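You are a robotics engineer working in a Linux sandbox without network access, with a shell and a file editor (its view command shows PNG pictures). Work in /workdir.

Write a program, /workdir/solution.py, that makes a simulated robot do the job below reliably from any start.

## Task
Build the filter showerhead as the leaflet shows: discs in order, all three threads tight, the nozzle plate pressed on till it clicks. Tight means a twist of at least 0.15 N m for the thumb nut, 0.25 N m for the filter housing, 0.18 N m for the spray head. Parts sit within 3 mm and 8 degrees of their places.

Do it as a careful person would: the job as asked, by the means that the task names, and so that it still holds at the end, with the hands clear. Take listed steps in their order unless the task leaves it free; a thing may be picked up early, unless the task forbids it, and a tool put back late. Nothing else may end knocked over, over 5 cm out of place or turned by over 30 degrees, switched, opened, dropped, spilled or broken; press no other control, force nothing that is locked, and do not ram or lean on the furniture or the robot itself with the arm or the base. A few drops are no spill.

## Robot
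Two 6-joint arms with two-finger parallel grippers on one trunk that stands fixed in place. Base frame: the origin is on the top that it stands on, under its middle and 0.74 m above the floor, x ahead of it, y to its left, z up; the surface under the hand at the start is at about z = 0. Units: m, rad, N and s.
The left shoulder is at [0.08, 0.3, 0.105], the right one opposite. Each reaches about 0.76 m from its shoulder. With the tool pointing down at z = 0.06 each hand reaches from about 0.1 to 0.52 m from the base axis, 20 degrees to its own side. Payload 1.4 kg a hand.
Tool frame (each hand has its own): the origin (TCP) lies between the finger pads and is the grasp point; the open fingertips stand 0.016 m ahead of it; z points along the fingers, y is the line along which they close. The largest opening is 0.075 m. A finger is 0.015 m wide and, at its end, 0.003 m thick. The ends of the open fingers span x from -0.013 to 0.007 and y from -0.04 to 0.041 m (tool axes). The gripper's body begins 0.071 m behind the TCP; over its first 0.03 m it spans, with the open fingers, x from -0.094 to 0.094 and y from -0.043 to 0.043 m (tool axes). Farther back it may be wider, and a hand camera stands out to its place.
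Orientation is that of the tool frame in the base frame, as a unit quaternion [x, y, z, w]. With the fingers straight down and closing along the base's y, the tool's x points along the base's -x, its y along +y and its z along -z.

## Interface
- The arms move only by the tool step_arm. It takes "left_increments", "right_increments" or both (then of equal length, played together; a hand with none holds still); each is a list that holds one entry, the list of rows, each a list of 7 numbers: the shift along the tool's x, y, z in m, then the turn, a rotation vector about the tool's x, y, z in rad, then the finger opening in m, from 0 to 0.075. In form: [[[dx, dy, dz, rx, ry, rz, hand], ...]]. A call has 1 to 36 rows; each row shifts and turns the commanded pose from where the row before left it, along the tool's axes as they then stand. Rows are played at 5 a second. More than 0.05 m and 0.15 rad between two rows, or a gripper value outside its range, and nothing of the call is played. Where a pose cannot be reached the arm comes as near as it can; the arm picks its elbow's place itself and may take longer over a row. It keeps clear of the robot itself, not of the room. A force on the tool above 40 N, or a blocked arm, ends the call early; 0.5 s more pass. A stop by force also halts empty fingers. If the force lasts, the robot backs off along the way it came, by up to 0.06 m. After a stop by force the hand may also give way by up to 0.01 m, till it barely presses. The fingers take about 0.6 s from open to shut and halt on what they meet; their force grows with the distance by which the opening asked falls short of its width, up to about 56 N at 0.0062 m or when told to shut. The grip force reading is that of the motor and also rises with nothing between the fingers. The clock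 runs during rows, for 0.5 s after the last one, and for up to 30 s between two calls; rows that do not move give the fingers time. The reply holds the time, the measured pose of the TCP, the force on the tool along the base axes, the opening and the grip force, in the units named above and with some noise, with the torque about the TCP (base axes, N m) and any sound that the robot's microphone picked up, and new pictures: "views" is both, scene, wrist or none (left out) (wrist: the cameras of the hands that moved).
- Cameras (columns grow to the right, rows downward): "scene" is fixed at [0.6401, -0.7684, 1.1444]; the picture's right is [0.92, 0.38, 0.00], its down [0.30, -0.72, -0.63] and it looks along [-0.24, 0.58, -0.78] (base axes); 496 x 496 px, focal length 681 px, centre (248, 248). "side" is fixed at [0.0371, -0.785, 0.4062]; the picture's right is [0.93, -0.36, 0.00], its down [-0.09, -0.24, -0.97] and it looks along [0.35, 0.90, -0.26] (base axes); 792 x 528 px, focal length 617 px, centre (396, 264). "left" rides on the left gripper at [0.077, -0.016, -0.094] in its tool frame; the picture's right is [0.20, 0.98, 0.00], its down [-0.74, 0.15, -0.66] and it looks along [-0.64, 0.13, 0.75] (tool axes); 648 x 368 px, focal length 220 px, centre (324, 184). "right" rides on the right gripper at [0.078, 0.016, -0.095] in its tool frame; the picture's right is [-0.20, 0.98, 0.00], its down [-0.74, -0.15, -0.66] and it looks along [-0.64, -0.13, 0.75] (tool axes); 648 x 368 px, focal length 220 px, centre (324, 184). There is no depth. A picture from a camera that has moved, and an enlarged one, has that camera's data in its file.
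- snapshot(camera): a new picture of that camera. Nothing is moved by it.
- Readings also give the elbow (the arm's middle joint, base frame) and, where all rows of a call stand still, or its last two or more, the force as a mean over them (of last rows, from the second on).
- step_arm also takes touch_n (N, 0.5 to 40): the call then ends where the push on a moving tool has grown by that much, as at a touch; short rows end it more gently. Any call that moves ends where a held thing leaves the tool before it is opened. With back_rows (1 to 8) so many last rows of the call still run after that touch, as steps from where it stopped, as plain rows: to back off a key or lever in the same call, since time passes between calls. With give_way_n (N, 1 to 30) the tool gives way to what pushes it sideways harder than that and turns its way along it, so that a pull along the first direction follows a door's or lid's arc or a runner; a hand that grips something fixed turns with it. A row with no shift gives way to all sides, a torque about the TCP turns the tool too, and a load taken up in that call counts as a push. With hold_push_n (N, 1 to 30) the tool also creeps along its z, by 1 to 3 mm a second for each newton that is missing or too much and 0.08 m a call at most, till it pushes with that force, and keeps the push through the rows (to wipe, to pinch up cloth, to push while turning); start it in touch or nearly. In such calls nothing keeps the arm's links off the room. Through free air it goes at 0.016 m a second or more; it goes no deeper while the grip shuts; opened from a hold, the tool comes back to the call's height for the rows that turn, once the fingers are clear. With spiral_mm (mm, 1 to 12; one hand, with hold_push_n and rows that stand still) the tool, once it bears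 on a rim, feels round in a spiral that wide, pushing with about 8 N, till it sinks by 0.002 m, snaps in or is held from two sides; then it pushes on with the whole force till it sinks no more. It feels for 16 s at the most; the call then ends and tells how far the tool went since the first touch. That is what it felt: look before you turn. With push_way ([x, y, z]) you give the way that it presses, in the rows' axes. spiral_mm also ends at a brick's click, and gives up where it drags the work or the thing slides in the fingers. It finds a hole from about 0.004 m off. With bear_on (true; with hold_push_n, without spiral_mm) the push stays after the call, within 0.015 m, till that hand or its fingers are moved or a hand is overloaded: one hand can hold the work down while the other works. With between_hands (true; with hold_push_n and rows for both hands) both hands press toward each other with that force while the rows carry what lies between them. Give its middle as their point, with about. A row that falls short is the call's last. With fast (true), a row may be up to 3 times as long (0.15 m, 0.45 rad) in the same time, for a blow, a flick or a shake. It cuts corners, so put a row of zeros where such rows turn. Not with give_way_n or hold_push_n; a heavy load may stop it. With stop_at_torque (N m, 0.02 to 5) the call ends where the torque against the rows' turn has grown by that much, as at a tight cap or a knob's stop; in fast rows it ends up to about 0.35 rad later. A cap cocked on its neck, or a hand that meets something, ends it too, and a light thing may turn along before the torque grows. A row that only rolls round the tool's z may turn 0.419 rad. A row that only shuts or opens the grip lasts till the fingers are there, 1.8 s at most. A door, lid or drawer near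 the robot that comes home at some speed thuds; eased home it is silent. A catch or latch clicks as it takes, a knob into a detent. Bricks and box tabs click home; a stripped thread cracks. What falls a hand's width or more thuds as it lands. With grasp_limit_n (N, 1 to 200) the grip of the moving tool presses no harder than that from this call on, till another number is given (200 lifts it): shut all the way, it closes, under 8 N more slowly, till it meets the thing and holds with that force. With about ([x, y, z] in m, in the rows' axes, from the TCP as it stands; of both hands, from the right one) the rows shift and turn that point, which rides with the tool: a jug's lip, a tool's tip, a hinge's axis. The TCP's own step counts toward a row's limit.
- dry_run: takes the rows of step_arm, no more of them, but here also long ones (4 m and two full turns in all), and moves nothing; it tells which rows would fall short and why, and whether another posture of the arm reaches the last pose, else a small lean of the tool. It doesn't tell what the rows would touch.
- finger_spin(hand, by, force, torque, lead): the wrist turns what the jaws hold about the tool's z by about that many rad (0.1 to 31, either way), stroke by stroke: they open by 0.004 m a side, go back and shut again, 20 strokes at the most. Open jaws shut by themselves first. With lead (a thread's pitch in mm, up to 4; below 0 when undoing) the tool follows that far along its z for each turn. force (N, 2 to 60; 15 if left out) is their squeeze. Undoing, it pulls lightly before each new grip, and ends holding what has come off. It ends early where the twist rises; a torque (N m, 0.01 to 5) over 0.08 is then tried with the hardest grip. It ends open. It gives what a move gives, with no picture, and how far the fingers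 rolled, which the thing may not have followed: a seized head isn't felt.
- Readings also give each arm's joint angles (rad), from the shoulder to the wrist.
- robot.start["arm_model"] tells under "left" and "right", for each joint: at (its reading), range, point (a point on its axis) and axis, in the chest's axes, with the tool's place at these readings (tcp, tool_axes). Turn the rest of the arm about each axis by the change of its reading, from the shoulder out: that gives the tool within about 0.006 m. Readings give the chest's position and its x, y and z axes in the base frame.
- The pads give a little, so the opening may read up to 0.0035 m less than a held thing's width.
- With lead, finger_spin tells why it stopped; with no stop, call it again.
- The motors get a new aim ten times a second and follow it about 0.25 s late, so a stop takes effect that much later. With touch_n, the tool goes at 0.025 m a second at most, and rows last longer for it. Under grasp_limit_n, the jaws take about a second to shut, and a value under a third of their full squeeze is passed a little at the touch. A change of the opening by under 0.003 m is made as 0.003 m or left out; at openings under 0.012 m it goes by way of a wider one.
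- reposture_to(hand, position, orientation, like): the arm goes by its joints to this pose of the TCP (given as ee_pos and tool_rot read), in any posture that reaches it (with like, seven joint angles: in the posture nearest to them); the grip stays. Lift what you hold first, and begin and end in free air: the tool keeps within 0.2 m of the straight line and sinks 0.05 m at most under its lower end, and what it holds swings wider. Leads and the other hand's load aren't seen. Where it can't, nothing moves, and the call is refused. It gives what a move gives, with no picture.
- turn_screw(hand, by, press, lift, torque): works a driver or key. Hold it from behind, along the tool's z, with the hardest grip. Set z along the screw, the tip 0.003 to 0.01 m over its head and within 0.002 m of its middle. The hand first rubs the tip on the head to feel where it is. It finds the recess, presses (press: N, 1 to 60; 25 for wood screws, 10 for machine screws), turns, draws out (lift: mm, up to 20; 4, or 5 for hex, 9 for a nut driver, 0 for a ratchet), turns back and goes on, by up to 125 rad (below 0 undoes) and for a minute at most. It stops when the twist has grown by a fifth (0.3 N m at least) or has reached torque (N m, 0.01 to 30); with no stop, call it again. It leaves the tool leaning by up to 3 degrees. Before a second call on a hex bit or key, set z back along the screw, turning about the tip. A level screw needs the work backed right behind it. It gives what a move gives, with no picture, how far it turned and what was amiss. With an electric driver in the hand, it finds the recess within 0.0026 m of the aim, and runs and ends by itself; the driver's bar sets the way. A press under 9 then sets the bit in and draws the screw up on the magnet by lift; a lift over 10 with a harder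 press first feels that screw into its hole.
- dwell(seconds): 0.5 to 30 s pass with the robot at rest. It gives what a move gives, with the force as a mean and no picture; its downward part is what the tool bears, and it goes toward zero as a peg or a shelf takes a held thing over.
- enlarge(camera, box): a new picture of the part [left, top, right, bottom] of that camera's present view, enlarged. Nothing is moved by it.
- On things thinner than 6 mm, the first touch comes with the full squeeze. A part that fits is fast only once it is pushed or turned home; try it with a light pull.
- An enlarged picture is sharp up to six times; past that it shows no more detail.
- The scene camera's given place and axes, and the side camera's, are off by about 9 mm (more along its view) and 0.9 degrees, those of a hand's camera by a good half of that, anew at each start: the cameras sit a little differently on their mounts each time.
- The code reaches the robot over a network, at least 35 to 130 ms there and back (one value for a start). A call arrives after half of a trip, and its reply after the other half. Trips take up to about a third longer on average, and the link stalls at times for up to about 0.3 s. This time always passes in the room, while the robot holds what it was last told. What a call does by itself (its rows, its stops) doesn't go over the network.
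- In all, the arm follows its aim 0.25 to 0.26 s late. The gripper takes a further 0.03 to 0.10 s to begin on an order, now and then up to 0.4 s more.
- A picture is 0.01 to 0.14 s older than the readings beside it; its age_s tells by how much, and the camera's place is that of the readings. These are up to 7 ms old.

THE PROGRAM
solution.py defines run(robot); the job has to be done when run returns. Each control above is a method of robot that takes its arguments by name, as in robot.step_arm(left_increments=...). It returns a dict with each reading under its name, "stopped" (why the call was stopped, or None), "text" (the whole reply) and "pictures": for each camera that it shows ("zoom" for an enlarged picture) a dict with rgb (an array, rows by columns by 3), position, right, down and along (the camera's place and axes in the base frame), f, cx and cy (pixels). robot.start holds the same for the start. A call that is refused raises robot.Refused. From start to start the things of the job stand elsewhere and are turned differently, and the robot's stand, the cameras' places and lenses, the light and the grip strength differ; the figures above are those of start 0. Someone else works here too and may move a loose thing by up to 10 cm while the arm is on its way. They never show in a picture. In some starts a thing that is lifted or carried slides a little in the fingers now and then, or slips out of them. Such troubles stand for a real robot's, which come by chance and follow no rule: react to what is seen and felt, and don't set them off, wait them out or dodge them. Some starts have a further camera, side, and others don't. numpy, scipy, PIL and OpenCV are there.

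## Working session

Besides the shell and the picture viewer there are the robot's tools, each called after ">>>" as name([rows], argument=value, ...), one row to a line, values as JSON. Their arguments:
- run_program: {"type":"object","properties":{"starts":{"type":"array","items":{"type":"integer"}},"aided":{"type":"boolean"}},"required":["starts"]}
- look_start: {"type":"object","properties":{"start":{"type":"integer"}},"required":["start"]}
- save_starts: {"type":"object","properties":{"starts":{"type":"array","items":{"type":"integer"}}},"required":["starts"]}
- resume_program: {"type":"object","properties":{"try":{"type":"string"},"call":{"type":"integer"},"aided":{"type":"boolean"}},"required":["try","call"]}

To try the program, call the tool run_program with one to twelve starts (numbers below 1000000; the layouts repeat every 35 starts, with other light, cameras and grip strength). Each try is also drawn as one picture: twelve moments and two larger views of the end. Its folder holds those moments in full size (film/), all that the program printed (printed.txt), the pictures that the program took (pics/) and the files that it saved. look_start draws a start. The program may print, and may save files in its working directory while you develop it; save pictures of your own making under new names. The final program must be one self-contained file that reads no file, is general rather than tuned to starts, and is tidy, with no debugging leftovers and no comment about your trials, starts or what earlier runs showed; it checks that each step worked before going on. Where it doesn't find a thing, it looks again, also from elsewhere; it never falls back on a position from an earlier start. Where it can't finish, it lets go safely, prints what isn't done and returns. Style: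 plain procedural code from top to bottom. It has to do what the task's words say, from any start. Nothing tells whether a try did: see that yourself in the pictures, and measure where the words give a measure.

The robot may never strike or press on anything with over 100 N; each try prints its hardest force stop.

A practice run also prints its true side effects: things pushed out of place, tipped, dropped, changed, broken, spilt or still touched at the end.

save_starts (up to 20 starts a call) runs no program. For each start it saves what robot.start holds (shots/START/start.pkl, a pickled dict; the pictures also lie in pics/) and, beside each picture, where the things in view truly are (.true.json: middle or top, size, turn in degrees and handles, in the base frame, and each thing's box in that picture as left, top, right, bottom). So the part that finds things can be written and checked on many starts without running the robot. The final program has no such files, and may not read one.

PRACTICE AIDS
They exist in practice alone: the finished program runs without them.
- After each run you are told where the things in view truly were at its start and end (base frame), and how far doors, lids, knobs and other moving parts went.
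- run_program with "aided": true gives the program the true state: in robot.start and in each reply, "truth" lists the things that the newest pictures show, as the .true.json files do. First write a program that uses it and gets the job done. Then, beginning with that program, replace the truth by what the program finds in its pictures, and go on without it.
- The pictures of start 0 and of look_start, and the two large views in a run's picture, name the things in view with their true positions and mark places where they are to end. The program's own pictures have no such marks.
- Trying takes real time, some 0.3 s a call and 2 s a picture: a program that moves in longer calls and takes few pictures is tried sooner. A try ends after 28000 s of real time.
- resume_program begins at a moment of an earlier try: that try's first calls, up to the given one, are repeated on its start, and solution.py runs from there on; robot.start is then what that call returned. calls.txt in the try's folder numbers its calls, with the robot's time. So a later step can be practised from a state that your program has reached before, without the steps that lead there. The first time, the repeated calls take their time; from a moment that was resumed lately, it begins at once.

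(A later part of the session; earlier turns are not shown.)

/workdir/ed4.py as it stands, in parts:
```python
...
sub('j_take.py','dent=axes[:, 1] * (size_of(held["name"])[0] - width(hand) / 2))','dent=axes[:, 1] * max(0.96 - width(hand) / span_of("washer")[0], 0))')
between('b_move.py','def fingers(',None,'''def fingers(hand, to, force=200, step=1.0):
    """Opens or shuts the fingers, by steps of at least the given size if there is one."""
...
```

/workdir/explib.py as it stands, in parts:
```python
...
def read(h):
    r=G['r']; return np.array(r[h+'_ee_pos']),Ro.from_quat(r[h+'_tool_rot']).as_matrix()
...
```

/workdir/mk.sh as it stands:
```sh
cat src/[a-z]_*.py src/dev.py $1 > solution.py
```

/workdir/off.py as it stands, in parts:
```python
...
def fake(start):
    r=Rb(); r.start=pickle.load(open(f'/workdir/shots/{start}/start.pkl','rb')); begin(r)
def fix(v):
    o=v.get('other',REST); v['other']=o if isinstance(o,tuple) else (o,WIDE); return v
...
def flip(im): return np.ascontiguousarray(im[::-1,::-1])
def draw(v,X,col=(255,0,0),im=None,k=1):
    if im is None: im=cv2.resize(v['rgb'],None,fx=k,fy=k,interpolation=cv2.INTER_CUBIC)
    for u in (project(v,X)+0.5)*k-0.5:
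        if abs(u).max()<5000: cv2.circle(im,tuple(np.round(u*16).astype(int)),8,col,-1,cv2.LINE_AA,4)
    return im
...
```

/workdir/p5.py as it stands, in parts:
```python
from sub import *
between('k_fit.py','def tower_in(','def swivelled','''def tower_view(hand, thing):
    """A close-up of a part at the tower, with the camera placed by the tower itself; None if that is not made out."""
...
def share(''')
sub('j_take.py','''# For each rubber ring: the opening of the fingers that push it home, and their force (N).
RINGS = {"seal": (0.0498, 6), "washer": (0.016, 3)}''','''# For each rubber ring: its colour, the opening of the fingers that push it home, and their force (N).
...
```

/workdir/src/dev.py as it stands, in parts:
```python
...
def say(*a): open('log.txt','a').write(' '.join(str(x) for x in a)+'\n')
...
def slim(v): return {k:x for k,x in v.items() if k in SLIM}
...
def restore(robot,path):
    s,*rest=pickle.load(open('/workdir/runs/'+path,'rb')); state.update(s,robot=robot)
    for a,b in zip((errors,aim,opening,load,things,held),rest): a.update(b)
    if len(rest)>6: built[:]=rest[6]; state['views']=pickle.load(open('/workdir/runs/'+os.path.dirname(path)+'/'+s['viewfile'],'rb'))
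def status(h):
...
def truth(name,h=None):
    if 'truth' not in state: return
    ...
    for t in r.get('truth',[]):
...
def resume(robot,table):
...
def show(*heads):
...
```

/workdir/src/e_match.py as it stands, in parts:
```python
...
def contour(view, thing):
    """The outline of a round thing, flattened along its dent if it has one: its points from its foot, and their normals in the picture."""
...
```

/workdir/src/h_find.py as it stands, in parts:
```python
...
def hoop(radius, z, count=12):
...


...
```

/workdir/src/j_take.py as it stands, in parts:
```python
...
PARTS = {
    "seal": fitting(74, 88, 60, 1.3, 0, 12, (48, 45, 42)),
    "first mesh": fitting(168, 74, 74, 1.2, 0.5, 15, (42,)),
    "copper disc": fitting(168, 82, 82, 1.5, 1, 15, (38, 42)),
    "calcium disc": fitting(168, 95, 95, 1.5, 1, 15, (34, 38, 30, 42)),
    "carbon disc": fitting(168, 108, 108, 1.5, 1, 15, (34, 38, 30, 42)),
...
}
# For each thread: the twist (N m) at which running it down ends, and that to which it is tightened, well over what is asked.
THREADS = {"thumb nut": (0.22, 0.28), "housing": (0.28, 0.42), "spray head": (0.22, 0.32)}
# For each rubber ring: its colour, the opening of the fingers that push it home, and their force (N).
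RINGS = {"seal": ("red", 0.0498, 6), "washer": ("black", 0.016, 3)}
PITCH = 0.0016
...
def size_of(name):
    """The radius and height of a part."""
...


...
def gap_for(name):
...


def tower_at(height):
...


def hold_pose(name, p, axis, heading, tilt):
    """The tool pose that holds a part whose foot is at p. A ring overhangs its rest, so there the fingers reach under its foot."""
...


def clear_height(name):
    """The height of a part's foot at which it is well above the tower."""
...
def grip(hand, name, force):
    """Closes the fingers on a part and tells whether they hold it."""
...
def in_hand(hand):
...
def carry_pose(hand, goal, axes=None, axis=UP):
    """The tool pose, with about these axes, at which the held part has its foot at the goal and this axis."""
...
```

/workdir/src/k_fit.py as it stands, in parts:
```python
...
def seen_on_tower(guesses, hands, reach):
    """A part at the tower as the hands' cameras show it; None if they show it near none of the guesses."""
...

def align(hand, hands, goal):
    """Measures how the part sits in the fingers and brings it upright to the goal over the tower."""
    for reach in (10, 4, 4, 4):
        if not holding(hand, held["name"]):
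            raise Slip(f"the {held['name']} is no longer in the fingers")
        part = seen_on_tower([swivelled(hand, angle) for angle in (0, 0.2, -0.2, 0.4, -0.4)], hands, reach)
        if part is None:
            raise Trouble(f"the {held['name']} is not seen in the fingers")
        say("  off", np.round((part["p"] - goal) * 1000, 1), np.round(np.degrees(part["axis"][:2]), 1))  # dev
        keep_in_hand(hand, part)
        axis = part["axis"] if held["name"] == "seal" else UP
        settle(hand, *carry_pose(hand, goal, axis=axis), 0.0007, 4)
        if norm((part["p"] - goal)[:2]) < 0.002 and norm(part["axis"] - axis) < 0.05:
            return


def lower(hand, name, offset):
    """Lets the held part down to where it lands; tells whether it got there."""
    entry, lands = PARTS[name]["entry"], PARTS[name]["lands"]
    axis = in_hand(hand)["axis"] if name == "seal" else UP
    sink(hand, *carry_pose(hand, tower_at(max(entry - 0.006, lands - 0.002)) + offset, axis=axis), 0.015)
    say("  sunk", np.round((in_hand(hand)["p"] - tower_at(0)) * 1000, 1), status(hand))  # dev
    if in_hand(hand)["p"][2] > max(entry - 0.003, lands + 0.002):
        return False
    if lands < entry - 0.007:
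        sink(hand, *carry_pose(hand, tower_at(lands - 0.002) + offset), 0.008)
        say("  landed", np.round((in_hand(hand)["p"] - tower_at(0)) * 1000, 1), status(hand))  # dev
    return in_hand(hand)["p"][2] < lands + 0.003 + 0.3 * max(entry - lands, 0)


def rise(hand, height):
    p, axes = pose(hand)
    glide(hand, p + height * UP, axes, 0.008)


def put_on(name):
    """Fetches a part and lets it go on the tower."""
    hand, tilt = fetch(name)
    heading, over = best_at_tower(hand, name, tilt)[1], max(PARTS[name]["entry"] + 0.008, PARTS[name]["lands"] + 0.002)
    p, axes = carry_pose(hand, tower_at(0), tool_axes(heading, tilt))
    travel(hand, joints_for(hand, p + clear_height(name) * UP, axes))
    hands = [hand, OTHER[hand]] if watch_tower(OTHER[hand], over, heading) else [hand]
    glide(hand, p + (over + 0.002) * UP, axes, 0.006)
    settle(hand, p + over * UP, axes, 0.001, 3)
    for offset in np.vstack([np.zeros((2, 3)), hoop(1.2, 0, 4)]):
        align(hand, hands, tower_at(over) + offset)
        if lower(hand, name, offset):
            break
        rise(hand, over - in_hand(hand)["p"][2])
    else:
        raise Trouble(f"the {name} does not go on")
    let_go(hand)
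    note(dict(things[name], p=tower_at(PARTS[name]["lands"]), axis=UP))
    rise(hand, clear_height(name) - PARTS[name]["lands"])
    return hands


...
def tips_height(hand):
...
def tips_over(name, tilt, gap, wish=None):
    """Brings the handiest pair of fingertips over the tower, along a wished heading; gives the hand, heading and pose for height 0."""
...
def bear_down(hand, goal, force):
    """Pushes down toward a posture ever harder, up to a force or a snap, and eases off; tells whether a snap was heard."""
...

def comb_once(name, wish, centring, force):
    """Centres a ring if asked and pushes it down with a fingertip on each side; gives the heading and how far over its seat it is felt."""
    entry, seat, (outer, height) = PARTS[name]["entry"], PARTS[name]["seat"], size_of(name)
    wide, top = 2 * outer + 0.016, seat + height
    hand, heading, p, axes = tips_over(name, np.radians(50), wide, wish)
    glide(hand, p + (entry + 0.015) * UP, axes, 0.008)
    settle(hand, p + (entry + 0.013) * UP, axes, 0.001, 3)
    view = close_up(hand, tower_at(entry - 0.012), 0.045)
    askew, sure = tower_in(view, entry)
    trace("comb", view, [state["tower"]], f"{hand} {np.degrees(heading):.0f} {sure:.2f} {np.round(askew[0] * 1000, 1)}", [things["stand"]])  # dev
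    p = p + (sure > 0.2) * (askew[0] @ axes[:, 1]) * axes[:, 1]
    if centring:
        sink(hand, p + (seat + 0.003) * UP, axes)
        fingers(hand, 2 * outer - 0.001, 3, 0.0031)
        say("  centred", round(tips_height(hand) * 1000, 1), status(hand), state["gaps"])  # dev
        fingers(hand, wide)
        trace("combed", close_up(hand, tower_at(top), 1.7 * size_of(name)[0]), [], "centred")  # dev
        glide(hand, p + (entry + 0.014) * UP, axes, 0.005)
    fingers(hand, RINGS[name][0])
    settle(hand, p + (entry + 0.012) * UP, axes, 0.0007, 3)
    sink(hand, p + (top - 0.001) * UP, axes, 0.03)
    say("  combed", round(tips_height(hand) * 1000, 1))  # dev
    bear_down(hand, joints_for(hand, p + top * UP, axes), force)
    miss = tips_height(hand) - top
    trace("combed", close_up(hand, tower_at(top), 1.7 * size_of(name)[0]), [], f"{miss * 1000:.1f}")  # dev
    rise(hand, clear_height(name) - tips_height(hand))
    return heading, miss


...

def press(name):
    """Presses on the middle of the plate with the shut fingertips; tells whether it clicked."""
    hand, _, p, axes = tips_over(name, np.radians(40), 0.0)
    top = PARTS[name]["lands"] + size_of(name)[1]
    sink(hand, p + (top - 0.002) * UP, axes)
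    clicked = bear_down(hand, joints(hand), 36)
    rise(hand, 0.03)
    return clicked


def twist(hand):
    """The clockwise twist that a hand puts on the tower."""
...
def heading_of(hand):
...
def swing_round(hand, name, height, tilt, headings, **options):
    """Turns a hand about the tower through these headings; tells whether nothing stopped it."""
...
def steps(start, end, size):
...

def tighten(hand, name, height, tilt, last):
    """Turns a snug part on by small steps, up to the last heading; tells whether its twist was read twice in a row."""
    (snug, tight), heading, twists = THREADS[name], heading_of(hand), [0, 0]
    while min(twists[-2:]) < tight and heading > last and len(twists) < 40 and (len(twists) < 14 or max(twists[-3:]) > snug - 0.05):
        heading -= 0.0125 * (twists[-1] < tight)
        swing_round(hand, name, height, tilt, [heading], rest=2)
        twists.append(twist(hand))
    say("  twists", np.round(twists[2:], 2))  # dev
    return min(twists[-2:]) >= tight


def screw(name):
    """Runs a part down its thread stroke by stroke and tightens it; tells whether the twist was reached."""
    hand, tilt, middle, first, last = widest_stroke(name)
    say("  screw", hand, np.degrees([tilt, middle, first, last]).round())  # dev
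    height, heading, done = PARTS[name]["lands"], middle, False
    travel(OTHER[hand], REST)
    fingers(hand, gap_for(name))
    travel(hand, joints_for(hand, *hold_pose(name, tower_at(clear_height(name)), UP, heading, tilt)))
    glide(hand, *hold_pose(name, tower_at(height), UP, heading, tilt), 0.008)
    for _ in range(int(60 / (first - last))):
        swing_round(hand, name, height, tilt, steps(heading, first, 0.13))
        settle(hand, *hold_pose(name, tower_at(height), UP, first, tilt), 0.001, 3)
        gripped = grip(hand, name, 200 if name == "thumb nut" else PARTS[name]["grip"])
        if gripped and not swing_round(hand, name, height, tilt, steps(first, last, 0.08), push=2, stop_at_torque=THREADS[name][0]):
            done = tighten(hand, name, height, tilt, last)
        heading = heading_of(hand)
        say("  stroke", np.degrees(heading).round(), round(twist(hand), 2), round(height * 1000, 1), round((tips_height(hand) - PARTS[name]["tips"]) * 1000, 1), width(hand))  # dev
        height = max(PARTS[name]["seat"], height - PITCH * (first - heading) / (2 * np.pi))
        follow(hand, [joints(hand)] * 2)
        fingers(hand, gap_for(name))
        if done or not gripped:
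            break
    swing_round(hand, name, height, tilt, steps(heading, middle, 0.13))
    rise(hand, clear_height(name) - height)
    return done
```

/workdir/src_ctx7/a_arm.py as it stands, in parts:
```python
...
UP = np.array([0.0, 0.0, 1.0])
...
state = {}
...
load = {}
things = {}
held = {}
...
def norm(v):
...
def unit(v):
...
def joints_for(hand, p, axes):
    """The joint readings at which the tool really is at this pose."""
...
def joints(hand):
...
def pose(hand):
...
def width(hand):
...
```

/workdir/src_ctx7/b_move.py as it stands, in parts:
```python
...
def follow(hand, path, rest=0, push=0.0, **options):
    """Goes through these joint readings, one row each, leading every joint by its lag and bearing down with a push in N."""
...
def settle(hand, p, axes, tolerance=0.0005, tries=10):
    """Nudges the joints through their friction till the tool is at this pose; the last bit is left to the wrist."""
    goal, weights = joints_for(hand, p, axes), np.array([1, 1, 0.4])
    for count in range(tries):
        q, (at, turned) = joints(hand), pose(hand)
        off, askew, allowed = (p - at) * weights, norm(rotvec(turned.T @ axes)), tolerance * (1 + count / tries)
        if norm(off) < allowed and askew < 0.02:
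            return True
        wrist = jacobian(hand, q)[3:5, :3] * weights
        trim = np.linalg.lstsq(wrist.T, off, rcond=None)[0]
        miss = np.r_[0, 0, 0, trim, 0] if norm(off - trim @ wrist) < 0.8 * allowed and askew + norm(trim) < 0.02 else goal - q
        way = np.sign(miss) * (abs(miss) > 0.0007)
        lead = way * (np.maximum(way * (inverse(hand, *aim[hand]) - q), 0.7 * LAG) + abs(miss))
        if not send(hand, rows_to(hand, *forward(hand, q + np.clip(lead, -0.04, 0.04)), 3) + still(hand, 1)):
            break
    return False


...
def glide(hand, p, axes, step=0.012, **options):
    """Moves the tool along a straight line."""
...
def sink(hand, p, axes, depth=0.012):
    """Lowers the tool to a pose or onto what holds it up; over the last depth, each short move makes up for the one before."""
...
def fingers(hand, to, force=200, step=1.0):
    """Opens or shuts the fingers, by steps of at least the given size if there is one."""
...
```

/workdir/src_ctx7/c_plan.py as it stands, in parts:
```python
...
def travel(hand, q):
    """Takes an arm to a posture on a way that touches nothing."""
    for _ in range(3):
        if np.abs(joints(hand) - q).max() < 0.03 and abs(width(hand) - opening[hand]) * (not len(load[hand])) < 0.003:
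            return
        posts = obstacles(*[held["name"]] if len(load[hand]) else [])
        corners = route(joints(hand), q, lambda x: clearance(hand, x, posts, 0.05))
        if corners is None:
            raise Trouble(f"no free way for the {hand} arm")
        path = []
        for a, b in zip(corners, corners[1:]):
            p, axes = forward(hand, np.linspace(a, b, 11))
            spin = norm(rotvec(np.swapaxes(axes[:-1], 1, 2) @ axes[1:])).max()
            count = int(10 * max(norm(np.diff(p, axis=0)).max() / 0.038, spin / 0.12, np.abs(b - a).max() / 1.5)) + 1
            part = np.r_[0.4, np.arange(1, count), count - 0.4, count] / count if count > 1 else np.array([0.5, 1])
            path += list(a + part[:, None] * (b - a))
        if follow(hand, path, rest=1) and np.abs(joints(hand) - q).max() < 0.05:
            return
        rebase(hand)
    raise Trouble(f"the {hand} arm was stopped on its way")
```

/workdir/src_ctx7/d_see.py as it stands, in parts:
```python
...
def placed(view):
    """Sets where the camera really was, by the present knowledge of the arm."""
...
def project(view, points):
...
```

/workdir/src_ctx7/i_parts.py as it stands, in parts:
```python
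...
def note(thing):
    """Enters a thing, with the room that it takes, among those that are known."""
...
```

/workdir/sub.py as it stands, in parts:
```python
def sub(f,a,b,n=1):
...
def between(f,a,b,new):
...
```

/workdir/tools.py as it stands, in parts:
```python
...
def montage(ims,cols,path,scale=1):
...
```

```bash
cd /workdir && for r in 054_start4 054_start7 054_start2 054_start6; do echo "## $r"; grep -E "screw|twists" -A1 runs/$r/log.txt | grep -vE "^--|STOP" | cut -c1-210 | head -36; done
```

```text
## 054_start4
  screw right [ 38.  36.  96. -19.]
  stroke -19.0 0.06 164.0 162.5 0.0263
  twists [ 0.03  0.01  0.02 -0.02  0.13  0.15  0.09  0.15  0.14  0.09  0.15  0.09]
  stroke 80.0 0.09 155.0 152.8 0.025
  twists [ 0.1   0.15  0.15  0.06  0.15  0.06 -0.01  0.06 -0.02  0.08  0.05 -0.07]
  stroke 86.0 -0.07 155.0 154.3 0.0255
  twists [ 0.08  0.12  0.05  0.07 -0.04 -0.18  0.   -0.05 -0.06 -0.01  0.05 -0.02]
  stroke 86.0 -0.02 155.0 155.3 0.025
  twists [-0.03  0.01 -0.02  0.2   0.3   0.15  0.18  0.11  0.1   0.16  0.17  0.16]
  stroke 78.0 0.16 155.0 154.8 0.0247
  twists [0.05 0.16 0.14 0.12 0.03 0.25 0.02 0.27 0.16 0.06 0.16 0.05]
  stroke 85.0 0.05 155.0 154.7 0.026
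  twists [0.06 0.1  0.12 0.17 0.14 0.22 0.11 0.19 0.09 0.3  0.11 0.19 0.14 0.12 0.21 0.09 0.15 0.14]
  stroke 83.0 0.14 155.0 155.1 0.0257
  twists [0.11 0.1  0.1  0.44 0.14 0.22 0.2  0.18 0.14 0.15 0.21 0.31 0.12 0.07 0.2  0.19 0.17 0.07 0.24 0.07 0.16 0.06]
  stroke 81.0 0.06 155.0 154.2 0.026
  twists [0.13 0.18 0.12 0.25 0.13 0.24 0.23 0.2  0.16 0.26 0.11 0.11 0.12]
  stroke 86.0 0.12 155.0 154.6 0.0265
  twists [0.12 0.17 0.2  0.2  0.2  0.2  0.18 0.26 0.23 0.26 0.25 0.2  0.22 0.27 0.21 0.12 0.1  0.17]
  stroke 81.0 0.17 155.0 155.5 0.026
  twists [0.13 0.17 0.29 0.23 0.22 0.28 0.14 0.29 0.29]
  stroke 90.0 0.29 155.0 154.8 0.0268
  screw left [  60.  -42.  -12. -112.]
  stroke -112.0 0.02 70.7 70.0 0.0569
  twists [0.25 0.22 0.5  0.26 0.6  0.25 0.45 0.39 0.69 0.44]
  stroke -91.0 0.44 66.3 64.3 0.0567
  screw right [ 50.  36.  91. -14.]
  stroke -13.0 0.05 188.0 184.9 0.0569
  twists [0.1  0.11 0.14 0.13 0.16 0.2  0.25 0.32 0.22 0.27 0.29 0.37 0.26 0.39 0.26 0.41 0.27 0.4  0.34]
  stroke 45.0 0.34 183.4 182.0 0.0564
## 054_start7
  screw right [ 38.  42. 112. -18.]
  stroke -17.0 0.03 164.0 165.1 0.0259
  twists [0.07 0.12 0.2  0.21 0.17 0.23 0.26 0.26 0.32 0.26 0.29 0.24 0.32 0.23 0.3  0.23 0.36 0.24 0.34 0.2  0.28 0.26 0.43 0.31]
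  stroke 50.0 0.31 155.0 156.0 0.0265
  screw left [  60.  -42.  -17. -117.]
  stroke -117.0 0.04 70.7 67.6 0.0565
  twists [0.05 0.02 0.12 0.13 0.33 0.21 0.27 0.3  0.38 0.31 0.37 0.6  0.39 0.48 0.45]
  stroke -103.0 0.45 66.3 63.4 0.0565
## 054_start2
  screw right [ 38.  36. 101. -24.]
  stroke -23.0 0.04 164.0 162.9 0.0256
  twists [0.07 0.08]
  stroke -23.0 0.08 157.9 154.3 0.0252
  twists []
  stroke -24.0 -0.0 157.4 157.0 0.0258
  twists [0.05]
  stroke -24.0 0.05 155.2 155.6 0.0252
  twists [0.09 0.15 0.17 0.21 0.23 0.28 0.17 0.22 0.28 0.21 0.35 0.25 0.29 0.22 0.25 0.35 0.25 0.33 0.22 0.32 0.36]
  stroke 67.0 0.36 155.0 155.5 0.0264
  screw left [  60.  -48.  -13. -113.]
  stroke -112.0 0.07 70.7 69.0 0.0572
  twists [0.07 0.29 0.21 0.36 0.37 0.44 0.21 0.36 0.54 0.42 0.73 0.48]
  stroke -97.0 0.48 66.3 64.8 0.0564
## 054_start6
  screw left [  38.  -36.    9. -111.]
  stroke -111.0 0.08 164.0 162.3 0.0265
  twists [0.08 0.05 0.07 0.09 0.09 0.08 0.11 0.07 0.15 0.09]
  stroke -112.0 0.09 155.0 153.2 0.025
  twists [0.12 0.16 0.13 0.23 0.2  0.22 0.22 0.21 0.27 0.24 0.23 0.5  0.2  0.22 0.29 0.19 0.27 0.31 0.24 0.2  0.29 0.25 0.23 0.26 0.29 0.19 0.33 0.22 0.34 0.23 0.32 0.16 0.29 0.25 0.32 0.2  0.18 0.31]
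  stroke -16.0 0.31 155.0 154.2 0.0265
  twists [0.2  0.2  0.37 0.27 0.31 0.2  0.26 0.39 0.26 0.45 0.3 ]
  stroke -3.0 0.3 155.0 154.6 0.025
  screw left [  60.  -36.  -16. -111.]
  stroke -111.0 0.06 70.7 69.0 0.0569
  twists [0.14 0.32 0.57 0.49]
  stroke -54.0 0.49 66.1 66.7 0.0569
```

```bash
cd /workdir && ls runs/054_start4; awk '/screw right \[ 38/,/checkpoint thumb/' runs/054_start4/log.txt | grep -v twists | cut -c1-120 | head -60
```

```text
calls.txt
ck_calcium_disc.pkl
ck_carbon_disc.pkl
ck_clay_disc.pkl
ck_copper_disc.pkl
ck_first_mesh.pkl
ck_flow_limiter.pkl
ck_housing.pkl
ck_nozzle_plate.pkl
ck_seal.pkl
ck_second_mesh.pkl
ck_spray_head.pkl
ck_survey.pkl
ck_thumb_nut.pkl
ck_washer.pkl
ck_zeolite_disc.pkl
film
film.png
log.txt
pics
printed.txt
solution.py
views
views_56.pkl
  screw right [ 38.  36.  96. -19.]
  stroke -19.0 0.06 164.0 162.5 0.0263
  stroke -19.0 0.07 163.5 162.5 0.025
  stroke -19.0 0.01 163.0 160.7 0.0268
  stroke -19.0 0.02 162.5 161.7 0.0247
  stroke -18.0 0.02 162.0 163.2 0.0268
  stroke -19.0 0.05 161.5 160.5 0.0247
  stroke -19.0 0.07 160.9 161.4 0.0268
  stroke -19.0 0.05 160.4 161.0 0.0247
  stroke -18.0 0.03 159.9 159.8 0.0265
  stroke -19.0 0.06 159.4 158.2 0.025
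  stroke -18.0 0.07 158.9 159.1 0.0265
  stroke -19.0 0.08 158.4 157.7 0.025
  stroke -18.0 0.03 157.9 156.2 0.0265
  stroke -19.0 0.01 157.4 158.0 0.0247
  stroke -18.0 0.05 156.9 155.2 0.0268
  stroke -18.0 0.07 156.4 157.1 0.025
  stroke -19.0 0.01 155.9 155.3 0.0265
  stroke -19.0 -0.01 155.4 153.5 0.0252
  stroke -18.0 0.1 155.0 154.9 0.0265
STOP 838 stopped in row 3 (right hand): the torque grew by the amount asked; the commanded pose is now the measured one
  stroke 80.0 0.09 155.0 152.8 0.025
STOP 859 stopped in row 2 (right hand): the torque grew by the amount asked; the commanded pose is now the measured one
  stroke 86.0 -0.07 155.0 154.3 0.0255
STOP 880 stopped in row 2 (right hand): the torque grew by the amount asked; the commanded pose is now the measured one
  stroke 86.0 -0.02 155.0 155.3 0.025
STOP 901 stopped in row 4 (right hand): the torque grew by the amount asked; the commanded pose is now the measured one
  stroke 78.0 0.16 155.0 154.8 0.0247
STOP 924 stopped in row 2 (right hand): the torque grew by the amount asked; the commanded pose is now the measured one
  stroke 85.0 0.05 155.0 154.7 0.026
STOP 946 stopped in row 2 (right hand): the torque grew by the amount asked; the commanded pose is now the measured one
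  stroke 83.0 0.14 155.0 155.1 0.0257
STOP 972 stopped in row 2 (right hand): the torque grew by the amount asked; the commanded pose is now the measured one
  stroke 81.0 0.06 155.0 154.2 0.026
STOP 1003 stopped in row 2 (right hand): the torque grew by the amount asked; the commanded pose is now the measured one
  stroke 86.0 0.12 155.0 154.6 0.0265
STOP 1026 stopped in row 2 (right hand): the torque grew by the amount asked; the commanded pose is now the measured one
  stroke 81.0 0.17 155.0 155.5 0.026
STOP 1053 stopped in row 2 (right hand): the torque grew by the amount asked; the commanded pose is now the measured one
  stroke 90.0 0.29 155.0 154.8 0.0268
  tower 1071 right 0.44 0.59 [0.9 0.9 0.1] [ -0.6   0.1 155.1] [0.5 0.3]
== checkpoint thumb nut call 1072 t 1658.5 cpu 99 MB 445 wall 67099
```

```bash
cd /workdir && awk '/checkpoint second mesh/,/screw right/' runs/054_start7/log.txt | grep -E "sunk|off|landed" | cut -c1-100; echo; for d in runs/05[24]_start*; do echo -n "$d: "; grep -E "sunk" $d/log.txt | sed -E 's/ +sunk \[ *([^]]*)\].*/\1/' | tr -s ' ' | tr '\n' '|'; echo; done
```

```text
  off [ 1.9 -0.6 -2.7] [0.3 0.3]
  sunk [  0.5  -0.1 166.6] n918 F [-0.9 -2.2  4.4] w 0.0265 g 26.9
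  off [-0.6 -0.3 -2. ] [-0.2 -0.2]
  sunk [ -0.4   0.5 166.4] n938 F [-1.5 -1.1  3.9] w 0.0263 g 26.8
  off [-1.4 -2.3 -1.5] [-0.1 -0.5]
  off [ 0.9 -0.9 -1.4] [-0.4 -0. ]
  sunk [  0.6   0.7 166.8] n959 F [-2.5 -3.   4.5] w 0.0263 g 26.3
  off [ 0.8 -1.  -1.7] [0.4 0.9]
  sunk [ -0.4   1.  167.4] n974 F [ 0.5 -1.9  1.6] w 0.0263 g 26.5
  off [ 0.   0.8 -0.6] [-0.2 -0.3]
  sunk [ -0.4  -0.5 163.9] n997 F [-0.9 -1.3  5.2] w 0.0261 g 31.8

runs/052_start0: -0.2 0. 85.3|0.1 0. 162.2|-0.6 -0.2 162.1|-0.3 -0. 161.5|0.8 -0.3 165.5|-0.1 0. 160.1|-0.4 0.4 162.4|-0. 0.8 162.1|0.1 0.5 162.2|1. -0.1 165.3|-0.1 0.1 148.7|-0.4 0.1 190.6|-0.1 -0.7 206.5|-0. -0.1 194.5|0.3 -0.3 238.9|
runs/052_start1: 0.5 -0.3 85.5|-0.7 -0.8 161.3|-0.3 -0.3 162.3|-0.1 -0.1 160.8|-0.8 -0.9 160.7|0.3 -0.5 161.4|0.2 0.2 162.6|-0.3 0.7 161.9|0.1 0.6 166.7|-0.5 -0.6 163.6|-2. -3.7 148.2|-0.3 0.4 190.5|0.3 -0.4 206.4|-0.7 -0.8 195.5|-0.3 -0. 238.8|
runs/052_start3: -1. 1.2 83.9|
runs/052_start5: -1.2 -0.3 85.6|-0.3 0.3 162.2|-0.5 -0.6 161.7|-0.2 -0.5 160.9|-0.7 -0.3 161.8|-0.1 0.1 162. |-0.1 -0.1 162.2|-0.4 -0.4 162. |0.2 0.4 166.7|-0.3 0. 163.8|-1.2 1.7 148.8|-0.4 0. 188.6|-0.3 0.1 206.3|-0.9 -0.5 193.9|-0.4 -0.1 238.5|
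runs/054_start2: -0.9 -0.1 85.7|-0.4 0.1 161.7|0.1 -0.2 161.5|-0.6 -0.1 162. |0.3 -0.4 162.1|-0.1 -0.8 162.1|-0. 0.6 161.6|-0.1 0.4 161.8|-0.4 0.2 163.9|-2.1 1.2 149.1|
runs/054_start3: -1. 1.1 86.4|-0.2 0.6 161.6|
runs/054_start4: 0.4 0.2 86.4|-0.1 -0.2 161.8|-0.3 -0.2 161.8|0.2 0.4 161.4|0.3 0.1 162.3|0.8 -0.3 162.3|-0.1 0.2 162.6|0.1 0.3 165.7|-0.1 -0. 162.4|0. -0.5 163.7|-0.7 0.9 148.9|-0.1 -0. 190. |0.3 -0.1 205.2|-0.6 -0.2 194.7|-0.3 -0.1 239.1|
runs/054_start6: 1. -0.4 86. |0. -0.5 162.4|-0.3 -0.2 162.1|-0. 0.2 161.5|0.5 -0.6 162.2|-0.2 0.1 162.4|-0.5 -0.1 162.1|-0.3 -0.3 162.2|0.2 -0. 162.6|-1. 0.9 149.3|0. -0.1 189.2|0.3 -1.1 208.4|
runs/054_start7: -0.2 0. 85.7|-0.2 0.1 162.3|-0.1 -0. 161.3|-0.2 -0. 162.4|-0.1 0.1 162.2|0.4 -0.1 161.7|0.1 0.3 160.8|0.3 0.1 162.1|0.5 -0.1 166.6|-0.4 0.5 166.4|0.6 0.7 166.8|-0.4 1. 167.4|-0.4 -0.5 163.9|-1.1 0.8 149.1|0.3 -0. 190. |
```

```bash
cd /workdir && cat > ed.py <<'EOF'
from sub import *
sub('b_move.py','''    goal, weights = joints_for(hand, p, axes), np.array([1, 1, 0.4])
    for count''','''    goal, weights = joints_for(hand, p, axes), np.array([1, 1, 0.4])
    if norm(p - pose(hand)[0]) > 0.004 or np.abs(goal - joints(hand)).max() > 0.04:
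        glide(hand, p, axes, 0.004)
    for count''')
sub('k_fit.py','''        axis = part["axis"] if held["name"] == "seal" else UP
        settle(hand, *carry_pose(hand, goal, axis=axis), 0.0007, 4)
''','''        axis = axis_for(part)
        settle(hand, *carry_pose(hand, goal, axis=axis), 0.0007, 4)
''')
sub('k_fit.py','''def align(hand, hands, goal):''','''def axis_for(part):
    """The axis with which a part is put on: upright, but a ring may keep a slight lean."""
    return part["axis"] if part["name"] in RINGS and norm(part["axis"][:2]) < 0.25 else UP


def align(hand, hands, goal):''')
between('k_fit.py','def lower(','def rise(','''def lower(hand, name):
    """Lets the held part down to where it lands, feeling to and fro while it is held up; tells whether it got there."""
    entry, lands, axis = PARTS[name]["entry"], PARTS[name]["lands"], axis_for(in_hand(hand))
    p, axes = carry_pose(hand, tower_at(max(entry - 0.006, lands - 0.002)), axis=axis)
    for offset in [np.zeros(3), *hoop(1.3, 0, 6)[[0, 3, 1, 4, 2, 5]]]:
        sink(hand, p + offset, axes, 0.015)
        say("  sunk", np.round((in_hand(hand)["p"] - tower_at(0)) * 1000, 1), status(hand))  # dev
        if in_hand(hand)["p"][2] < max(entry - 0.003, lands + 0.001):
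            if lands < entry - 0.007:
                sink(hand, *carry_pose(hand, tower_at(lands - 0.002) + offset / 2), 0.008)
                say("  landed", np.round((in_hand(hand)["p"] - tower_at(0)) * 1000, 1), status(hand))  # dev
            return in_hand(hand)["p"][2] < lands + 0.003 + 0.3 * max(entry - lands, 0)
    return False


''')
sub('k_fit.py','''    for offset in np.vstack([np.zeros((2, 3)), hoop(1.2, 0, 4)]):
        align(hand, hands, tower_at(over) + offset)
        if lower(hand, name, offset):''','''    for _ in range(3):
        align(hand, hands, tower_at(over))
        if lower(hand, name):''')
between('k_fit.py','def comb_once(','def press(','''def ring_guesses(name):
    """A ring at the heights and leans that it may have on the way to its seat."""
    seat, entry, radius = PARTS[name]["seat"], PARTS[name]["entry"], size_of(name)[0]
    return [dict(things[name], p=tower_at(height), axis=unit(UP + lean / radius)) for lift in (0, 3, 6, 9)
            for height in np.arange(seat + lift / 1000, entry + 0.002, 0.003) for lean in hoop(lift, 0, 8 if lift else 1)]


def hover(hand, name, p, axes):
    settle(hand, p + (PARTS[name]["entry"] + 0.013) * UP, axes, 0.0007, 3)


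def nudge(hand, name, p, axes):
    """Shifts a ring sideways to the middle between the fingers."""
    outer = size_of(name)[0]
    fingers(hand, 2 * outer + 0.016)
    sink(hand, p + (PARTS[name]["seat"] + 0.003) * UP, axes)
    fingers(hand, 2 * outer, step=0.0031)
    say("  nudged", np.round((pose(hand)[0] - p) * 1000, 1), status(hand))  # dev
    fingers(hand, 2 * outer + 0.016)
    hover(hand, name, p, axes)
    fingers(hand, RINGS[name][1])


def push_home(hand, name, p, axes, force):
    """Pushes a ring down with a fingertip on each side."""
    top = PARTS[name]["seat"] + size_of(name)[1]
    hover(hand, name, p, axes)
    sink(hand, p + (top - 0.001) * UP, axes, 0.03)
    say("  combed", np.round((pose(hand)[0] - p) * 1000, 1))  # dev
    bear_down(hand, joints_for(hand, p + top * UP, axes), force)


def comb(name):
    """Pushes a ring down, each time where it is seen to hang; tells whether it is then seen in its seat."""
    (_, gap, force), seat, (outer, height) = RINGS[name], PARTS[name]["seat"], size_of(name)
    wish, pushes, unseen, home = None, 0, 0, False
    for count in range(10):
        hand, heading, p, axes = tips_over(name, np.radians(50), gap, wish)
        side = axes[:, 1]
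        for step in ("nudge", "push", "check"):
            hover(hand, name, p, axes)
            ring = seen_on_tower(ring_guesses(name), [hand], 4)
            truth(name)  # dev
            unseen, wish = (unseen + 1) * (ring is None), heading + 1.2
            if unseen:
                break
            off = ring["p"] - tower_at(seat)
            high, low = off[2] + outer * norm(ring["axis"][:2]), (off + 0.01 * ring["axis"]) * [1, 1, 0]
            home = pushes > 0 and high < 0.0018 + 0.0002 * count
            hung = high > 0.6 * (PARTS[name]["entry"] - seat)
            if norm(low) > 0.0005:
                wish = np.arctan2(low[1], low[0]) + np.pi / 2
            say("  ring", count, step, hand, np.degrees([heading, wish]).round(), round(high * 1000, 1), np.round(low * 1000, 1))  # dev
            if home or (hung and not count and abs(unit(low) @ side) < 0.85):
                break
            middle = p + (state["askew", hand] @ side) * side
            if step == "nudge" and hung and abs(off @ side) > 0.0006:
                nudge(hand, name, middle - 0.001 * np.sign(off @ side) * side, axes)
            if step == "push":
                push_home(hand, name, middle + np.clip((off + height * ring["axis"]) @ side, -0.0015, 0.0015) * side, axes, force + 3 * (pushes > 1))
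                pushes += 1
        rise(hand, clear_height(name) - tips_height(hand))
        if home or unseen > 2:
            break
    return home


''')
between('k_fit.py','def tighten(','def screw(','''def tighten(hand, name, height, tilt, last, tight):
    """Turns a snug part on by small steps, at most to the last heading; tells whether it took this twist."""
    twists = [0, 0]
    for heading in steps(heading_of(hand), last, 0.015)[:30]:
        swing_round(hand, name, height, tilt, [heading], rest=2)
        twists.append(twist(hand))
        if np.mean(twists[-3:]) >= tight or (len(twists) > 13 and max(twists[-4:]) < 0.6 * tight):
            break
    say("  twists", np.round(twists[2:], 2))  # dev
    return np.mean(twists[-3:]) >= tight


''')
between('k_fit.py','    for _ in range(int(60 / (first - last))):','    swing_round(hand, name, height, tilt, steps(heading, middle','''    for _ in range(int(60 / (first - last))):
        start = middle if stops % 2 else first
        swing_round(hand, name, height, tilt, steps(heading, start, 0.13))
        settle(hand, *hold_pose(name, tower_at(height), UP, start, tilt), 0.001, 3)
        gripped = grip(hand, name, 200 if name == "thumb nut" else PARTS[name]["grip"])
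        free = not gripped or swing_round(hand, name, height, tilt, steps(start, last, 0.08), push=2, stop_at_torque=snug)
        done = not free and tighten(hand, name, height, tilt, last, asked * max(1.6 - 0.1 * stops, 1.3))
        heading, stops = heading_of(hand), 0 if free else stops + 1
        say("  stroke", np.degrees(heading).round(), round(twist(hand), 2), round(height * 1000, 1), round((tips_height(hand) - PARTS[name]["tips"]) * 1000, 1), width(hand))  # dev
        height = max(PARTS[name]["seat"], height - PITCH * (start - heading) / (2 * np.pi))
        follow(hand, [joints(hand)] * 2)
        fingers(hand, gap_for(name))
        if done or not gripped:
            break
''')
sub('k_fit.py','''    height, heading, done = PARTS[name]["lands"], middle, False''','''    (asked, snug), height, heading, stops = THREADS[name], PARTS[name]["lands"], middle, 0''')
between('j_take.py','# For each thread','# For each rubber','''# For each thread: the twist (N m) that is asked for, and that at which running it down ends.
THREADS = {"thumb nut": (0.15, 0.22), "housing": (0.25, 0.28), "spray head": (0.18, 0.22)}
''')
EOF
python ed.py && cat > t_ring2.py <<'EOF'
from off import *
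import off, time
fake(0); ims=[]
def look(v,name):
    log=[]; off.close_up=lambda *a: placed(slim(v)); off.trace=lambda tag,view,objs,text,first=(): log.append((view,objs[1],text))
    t=time.time(); r=seen_on_tower(ring_guesses(name),[v['hand']],4)
    return r,log,time.time()-t
for d in sorted(glob.glob('runs/05[24]_start*')):
    for f in sorted(glob.glob(d+'/views/*_comb.pkl')):
        n=int(os.path.basename(f)[:4]); name='washer' if n>600 else 'seal'
        if name!=sys.argv[1]: continue
        restore(state['robot'],d[5:]+('/ck_flow_limiter.pkl' if n>600 else '/ck_survey.pkl'))
        v=fix(pickle.load(open(f,'rb'))); r,log,t=look(v,name)
        print(d[5:],n,log[0][2] if log else None,'high',r and round(1000*(r['p'][2]-PARTS[name]['seat']+size_of(name)[0]*norm(r['axis'][:2])),1),round(t,1))
        if log:
            w,o,_=log[0]; c=project(w,o['p']).astype(int); im=draw(w,o['p']+contour(w,o)[0][::2],(0,255,0))
            ims.append(flip(cv2.getRectSubPix(im,(160,130),tuple(map(float,c)))))
montage(ims,5,'m.png',1.6)
EOF
python t_ring2.py washer
```

```text
052_start0 1155 right 0.50 [  1.9   0.7 200.2] [-21.    0.8] [-2.8 -1.1  0. ] high 7.8 2.6
052_start0 1194 right 0.48 [  0.1   0.2 200.8] [-15.1  11.1] [-0.3  1.4  0.4] high 8.0 2.6
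052_start1 1137 right 0.54 [  0.7   1.  195.9] [1.2 0.9] [-2.7 -0.8 -0. ] high -0.1 2.7
052_start1 1179 right 0.47 [  1.2   0.8 196.1] [-0.4 -1. ] [-1.7 -0.1  0.3] high 0.1 2.7
052_start5 1263 right 0.48 [ -0.1  -0.2 202.4] [ 29.5 -24.2] [-3.7 -0.7  0.1] high 13.2 2.7
052_start5 1300 right 0.52 [  0.2   0.8 203. ] [ 27.3 -31.3] [-2.4 -0.4  0.1] high 14.3 2.6
052_start5 1341 right 0.55 [  0.9   0.4 195.9] [ 1.1 -0.2] [-3.4  0.1  0.2] high -0.1 2.6
054_start4 1320 right 0.50 [  0.2   1.2 195.7] [ 1.5 -0.2] [-2.3 -1.4 -0.2] high -0.2 2.5
054_start4 1360 right 0.52 [  1.4   0.  196.1] [ 0.3 -0.1] [-2.   1.2  0.4] high -0.1 2.5
054_start6 1119 left 0.17 [ -0.2   0.1 195.4] [ 1.2 -0.1] [-2.2  2.5 -0.1] high None 2.4
```

View /workdir/m.png

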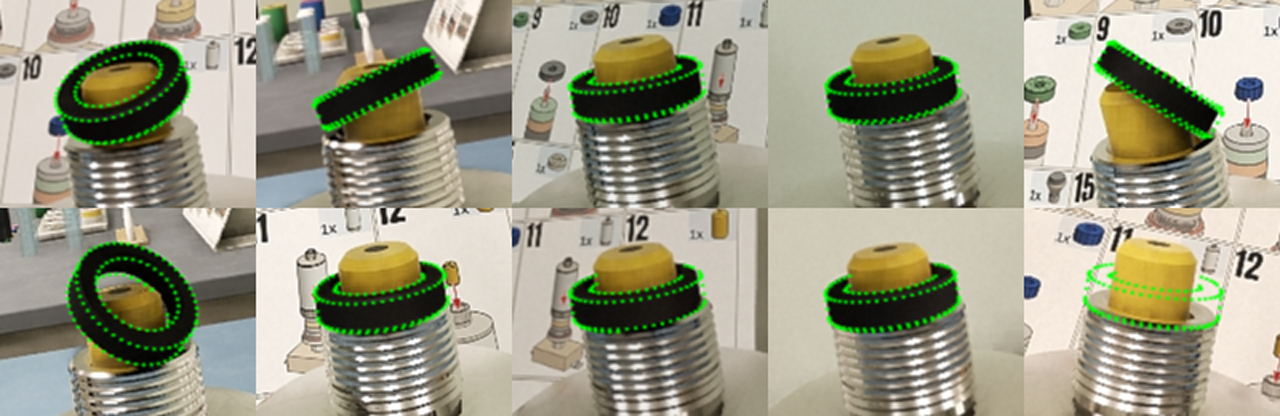

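```bash
cd /workdir && cp m.png m_w.png; python t_ring2.py seal; cp m.png m_s.png; cp m_w.png m.png
```

```text
052_start0 98 left 0.72 [-0.8  0.4 66.9] [0.1 1. ] [0.9 1.7 0.3] high 7.4 0.4
052_start0 150 left 0.71 [-0.2  1.4 64.3] [ 4.  -3.9] [-0.4  0.7  0.6] high 7.2 0.3
052_start0 199 left 0.69 [-0.4  0.9 64.3] [ 5.8 -3.7] [0.2 0.6 0. ] high 7.9 0.8
052_start0 229 left 0.70 [-0.5  1.2 62.8] [ 0.9 -5.5] [-0.8  0.4  0.5] high 5.7 0.8
052_start0 273 left 0.70 [-0.3  0.5 60.5] [0.8 0.7] [ 0.7  1.2 -0.3] high 1.0 0.3
052_start1 93 right 0.64 [-0.7  0.3 65.3] [-0.9  7.7] [-0.6  0.8 -0.4] high 9.3 1.0
052_start1 139 right 0.74 [-0.6 -0.  60. ] [ 0.1 -0.1] [-0.8  0.3  0.2] high 0.0 0.3
052_start3 87 left 0.55 [ 1.6 -0.1 65.5] [2.9 6.1] [ 0.   1.4 -0.7] high 8.9 0.9
052_start3 123 left 0.62 [-0.2  0.2 63.8] [ 4.7 -1.9] [-0.2 -0.3  0.2] high 6.4 0.7
052_start3 174 left 0.69 [ 0.5 -0.7 63.2] [ 5.6 -3. ] [ 0.4  0.9 -0.7] high 6.5 0.4
052_start3 205 left 0.62 [ 0.5 -0.5 62.7] [ 3.8 -3.9] [ 0.5  1.  -0. ] high 5.4 0.7
052_start3 259 left 0.69 [ 0.4 -1.2 62.8] [ 3.9 -3.7] [ 0.1  1.4 -0.3] high 5.6 0.3
052_start3 289 left 0.63 [ 0.3 -1.  62.8] [ 3.6 -3.6] [0.4 0.2 0.3] high 5.5 0.7
052_start3 339 left 0.69 [ 0.4 -1.3 62.9] [ 3.6 -3.4] [ 0.5  1.4 -0.7] high 5.4 0.3
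052_start5 89 right 0.55 [ 0.4  0.8 65.3] [-8.7 -6.6] [-0.6 -0.4 -0.3] high 10.9 1.2
052_start5 139 right 0.70 [ 1.3  0.4 64.7] [-6.  -5.5] [-1.8  2.   0.1] high 8.9 1.1
052_start5 187 right 0.73 [ 0.4  0.3 61.4] [ 0.4 -2.5] [-1.5  0.7  0.1] high 2.7 0.3
054_start2 89 right 0.38 [-1.1  3.4 69.2] [-9.1 15.9] [ 0.1 -0.3  0.1] high 18.6 8.7
054_start2 140 right 0.67 [-0.7 -0.  59.8] [0.2 0.4] [-0.6  1.3  0.3] high 0.0 0.3
054_start3 87 left 0.71 [ 0.7 -1.5 68.9] [ 3.7 -2. ] [ 0.1  1.6 -0.3] high 11.1 0.5
054_start3 126 left 0.56 [ 0.2 -0.3 67.2] [ 7.8 -3.4] [ 0.2 -0.6  0.5] high 11.6 1.4
054_start3 163 left 0.72 [ 0.2 -0.1 67. ] [ 8.1 -3.3] [-0.   1.9 -0.4] high 11.5 1.5
054_start3 211 left 0.65 [-0.   0.1 65.7] [10.5 -5. ] [-0.1 -0.5 -0.1] high 11.6 1.3
054_start3 238 left 0.64 [-0.6  0.5 64.1] [ 3.8 -6.8] [-0.   0.   0.4] high 8.1 0.7
054_start3 265 left 0.72 [-0.3  0.5 60.8] [2.4 0.5] [ 0.3  1.6 -0.6] high 2.1 0.3
054_start4 92 right 0.62 [-1.2 -0.4 63.7] [-0.2  0.2] [-0.8 -0.5 -0.3] high 3.8 0.3
054_start4 134 right 0.68 [-0.7 -0.8 62.1] [3.3 1.7] [-1.5  0.6  0.1] high 4.0 0.3
054_start6 84 left 0.32 [ 0.4  0.8 72.4] [15.9 10.8] [-0.2  0.3 -0.4] high 22.3 8.7
054_start6 128 left 0.70 [-0.2 -0.1 59.8] [ 0.  -0.5] [ 1.2  0.4 -0.3] high 0.1 0.3
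054_start7 90 right 0.59 [-0.3  0.5 66.3] [-6.7 10.5] [-0.8 -1.2  0.3] high 12.7 4.7
054_start7 134 right 0.51 [ 0.5  0.2 66.4] [-7.  10.7] [-0.9 -0.   0.4] high 13.0 8.8
054_start7 180 right 0.53 [ 0.6  0.3 65.7] [-4.5 10.5] [-2.4 -0.  -0. ] high 11.5 8.8
054_start7 207 right 0.58 [ 0.1  0.4 65. ] [-2.7 10. ] [-1.1 -0.4  0.7] high 10.3 1.6
054_start7 235 right 0.52 [-0.1  0.7 65. ] [-2.7 10.1] [-0.9 -0.3  0.3] high 10.4 8.6
054_start7 280 right 0.60 [ 0.4  0.2 64.4] [-0.   9.2] [-1.3 -0.3  0.7] high 9.2 1.6
054_start7 311 right 0.57 [-0.4  0.3 60.6] [ 1.9 -0.2] [-0.6 -1.4  0.1] high 1.6 0.3
054_start7 347 right 0.66 [-0.1  0.4 60.2] [1.  0.6] [-0.7 -0.4  0.3] high 0.8 0.3
```

```bash
cd /workdir && cat > t.py <<'EOF'
exec(open('t_ring2.py').read().split('for d in')[0])
for d,n in (('054_start2',89),('054_start6',84),('052_start3',289),('054_start7',280)):
    restore(state['robot'],d+'/ck_survey.pkl'); v=fix(pickle.load(open(f'runs/{d}/views/{n:04d}_comb.pkl','rb'))); r,log,t=look(v,'seal'); w,o,_=log[0]
    ims.append(flip(draw(w,o['p']+contour(w,o)[0][::4],(0,255,0))))
montage(ims,2,'m.png',1)
EOF
python t.py
cat > e52.py <<'EOF'
def run(robot):
    path=resume(robot,{'054_start7/ck_survey.pkl':194.9,'054_start3/ck_survey.pkl':191.1})
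    name='seal'; note(dict(things[name],p=tower_at(0.07),axis=UP))
    print(comb(name))
    show('ring','pushed','STOP','nudged','combed')
EOF
sh mk.sh e52.py
```

```text
(no output)
```

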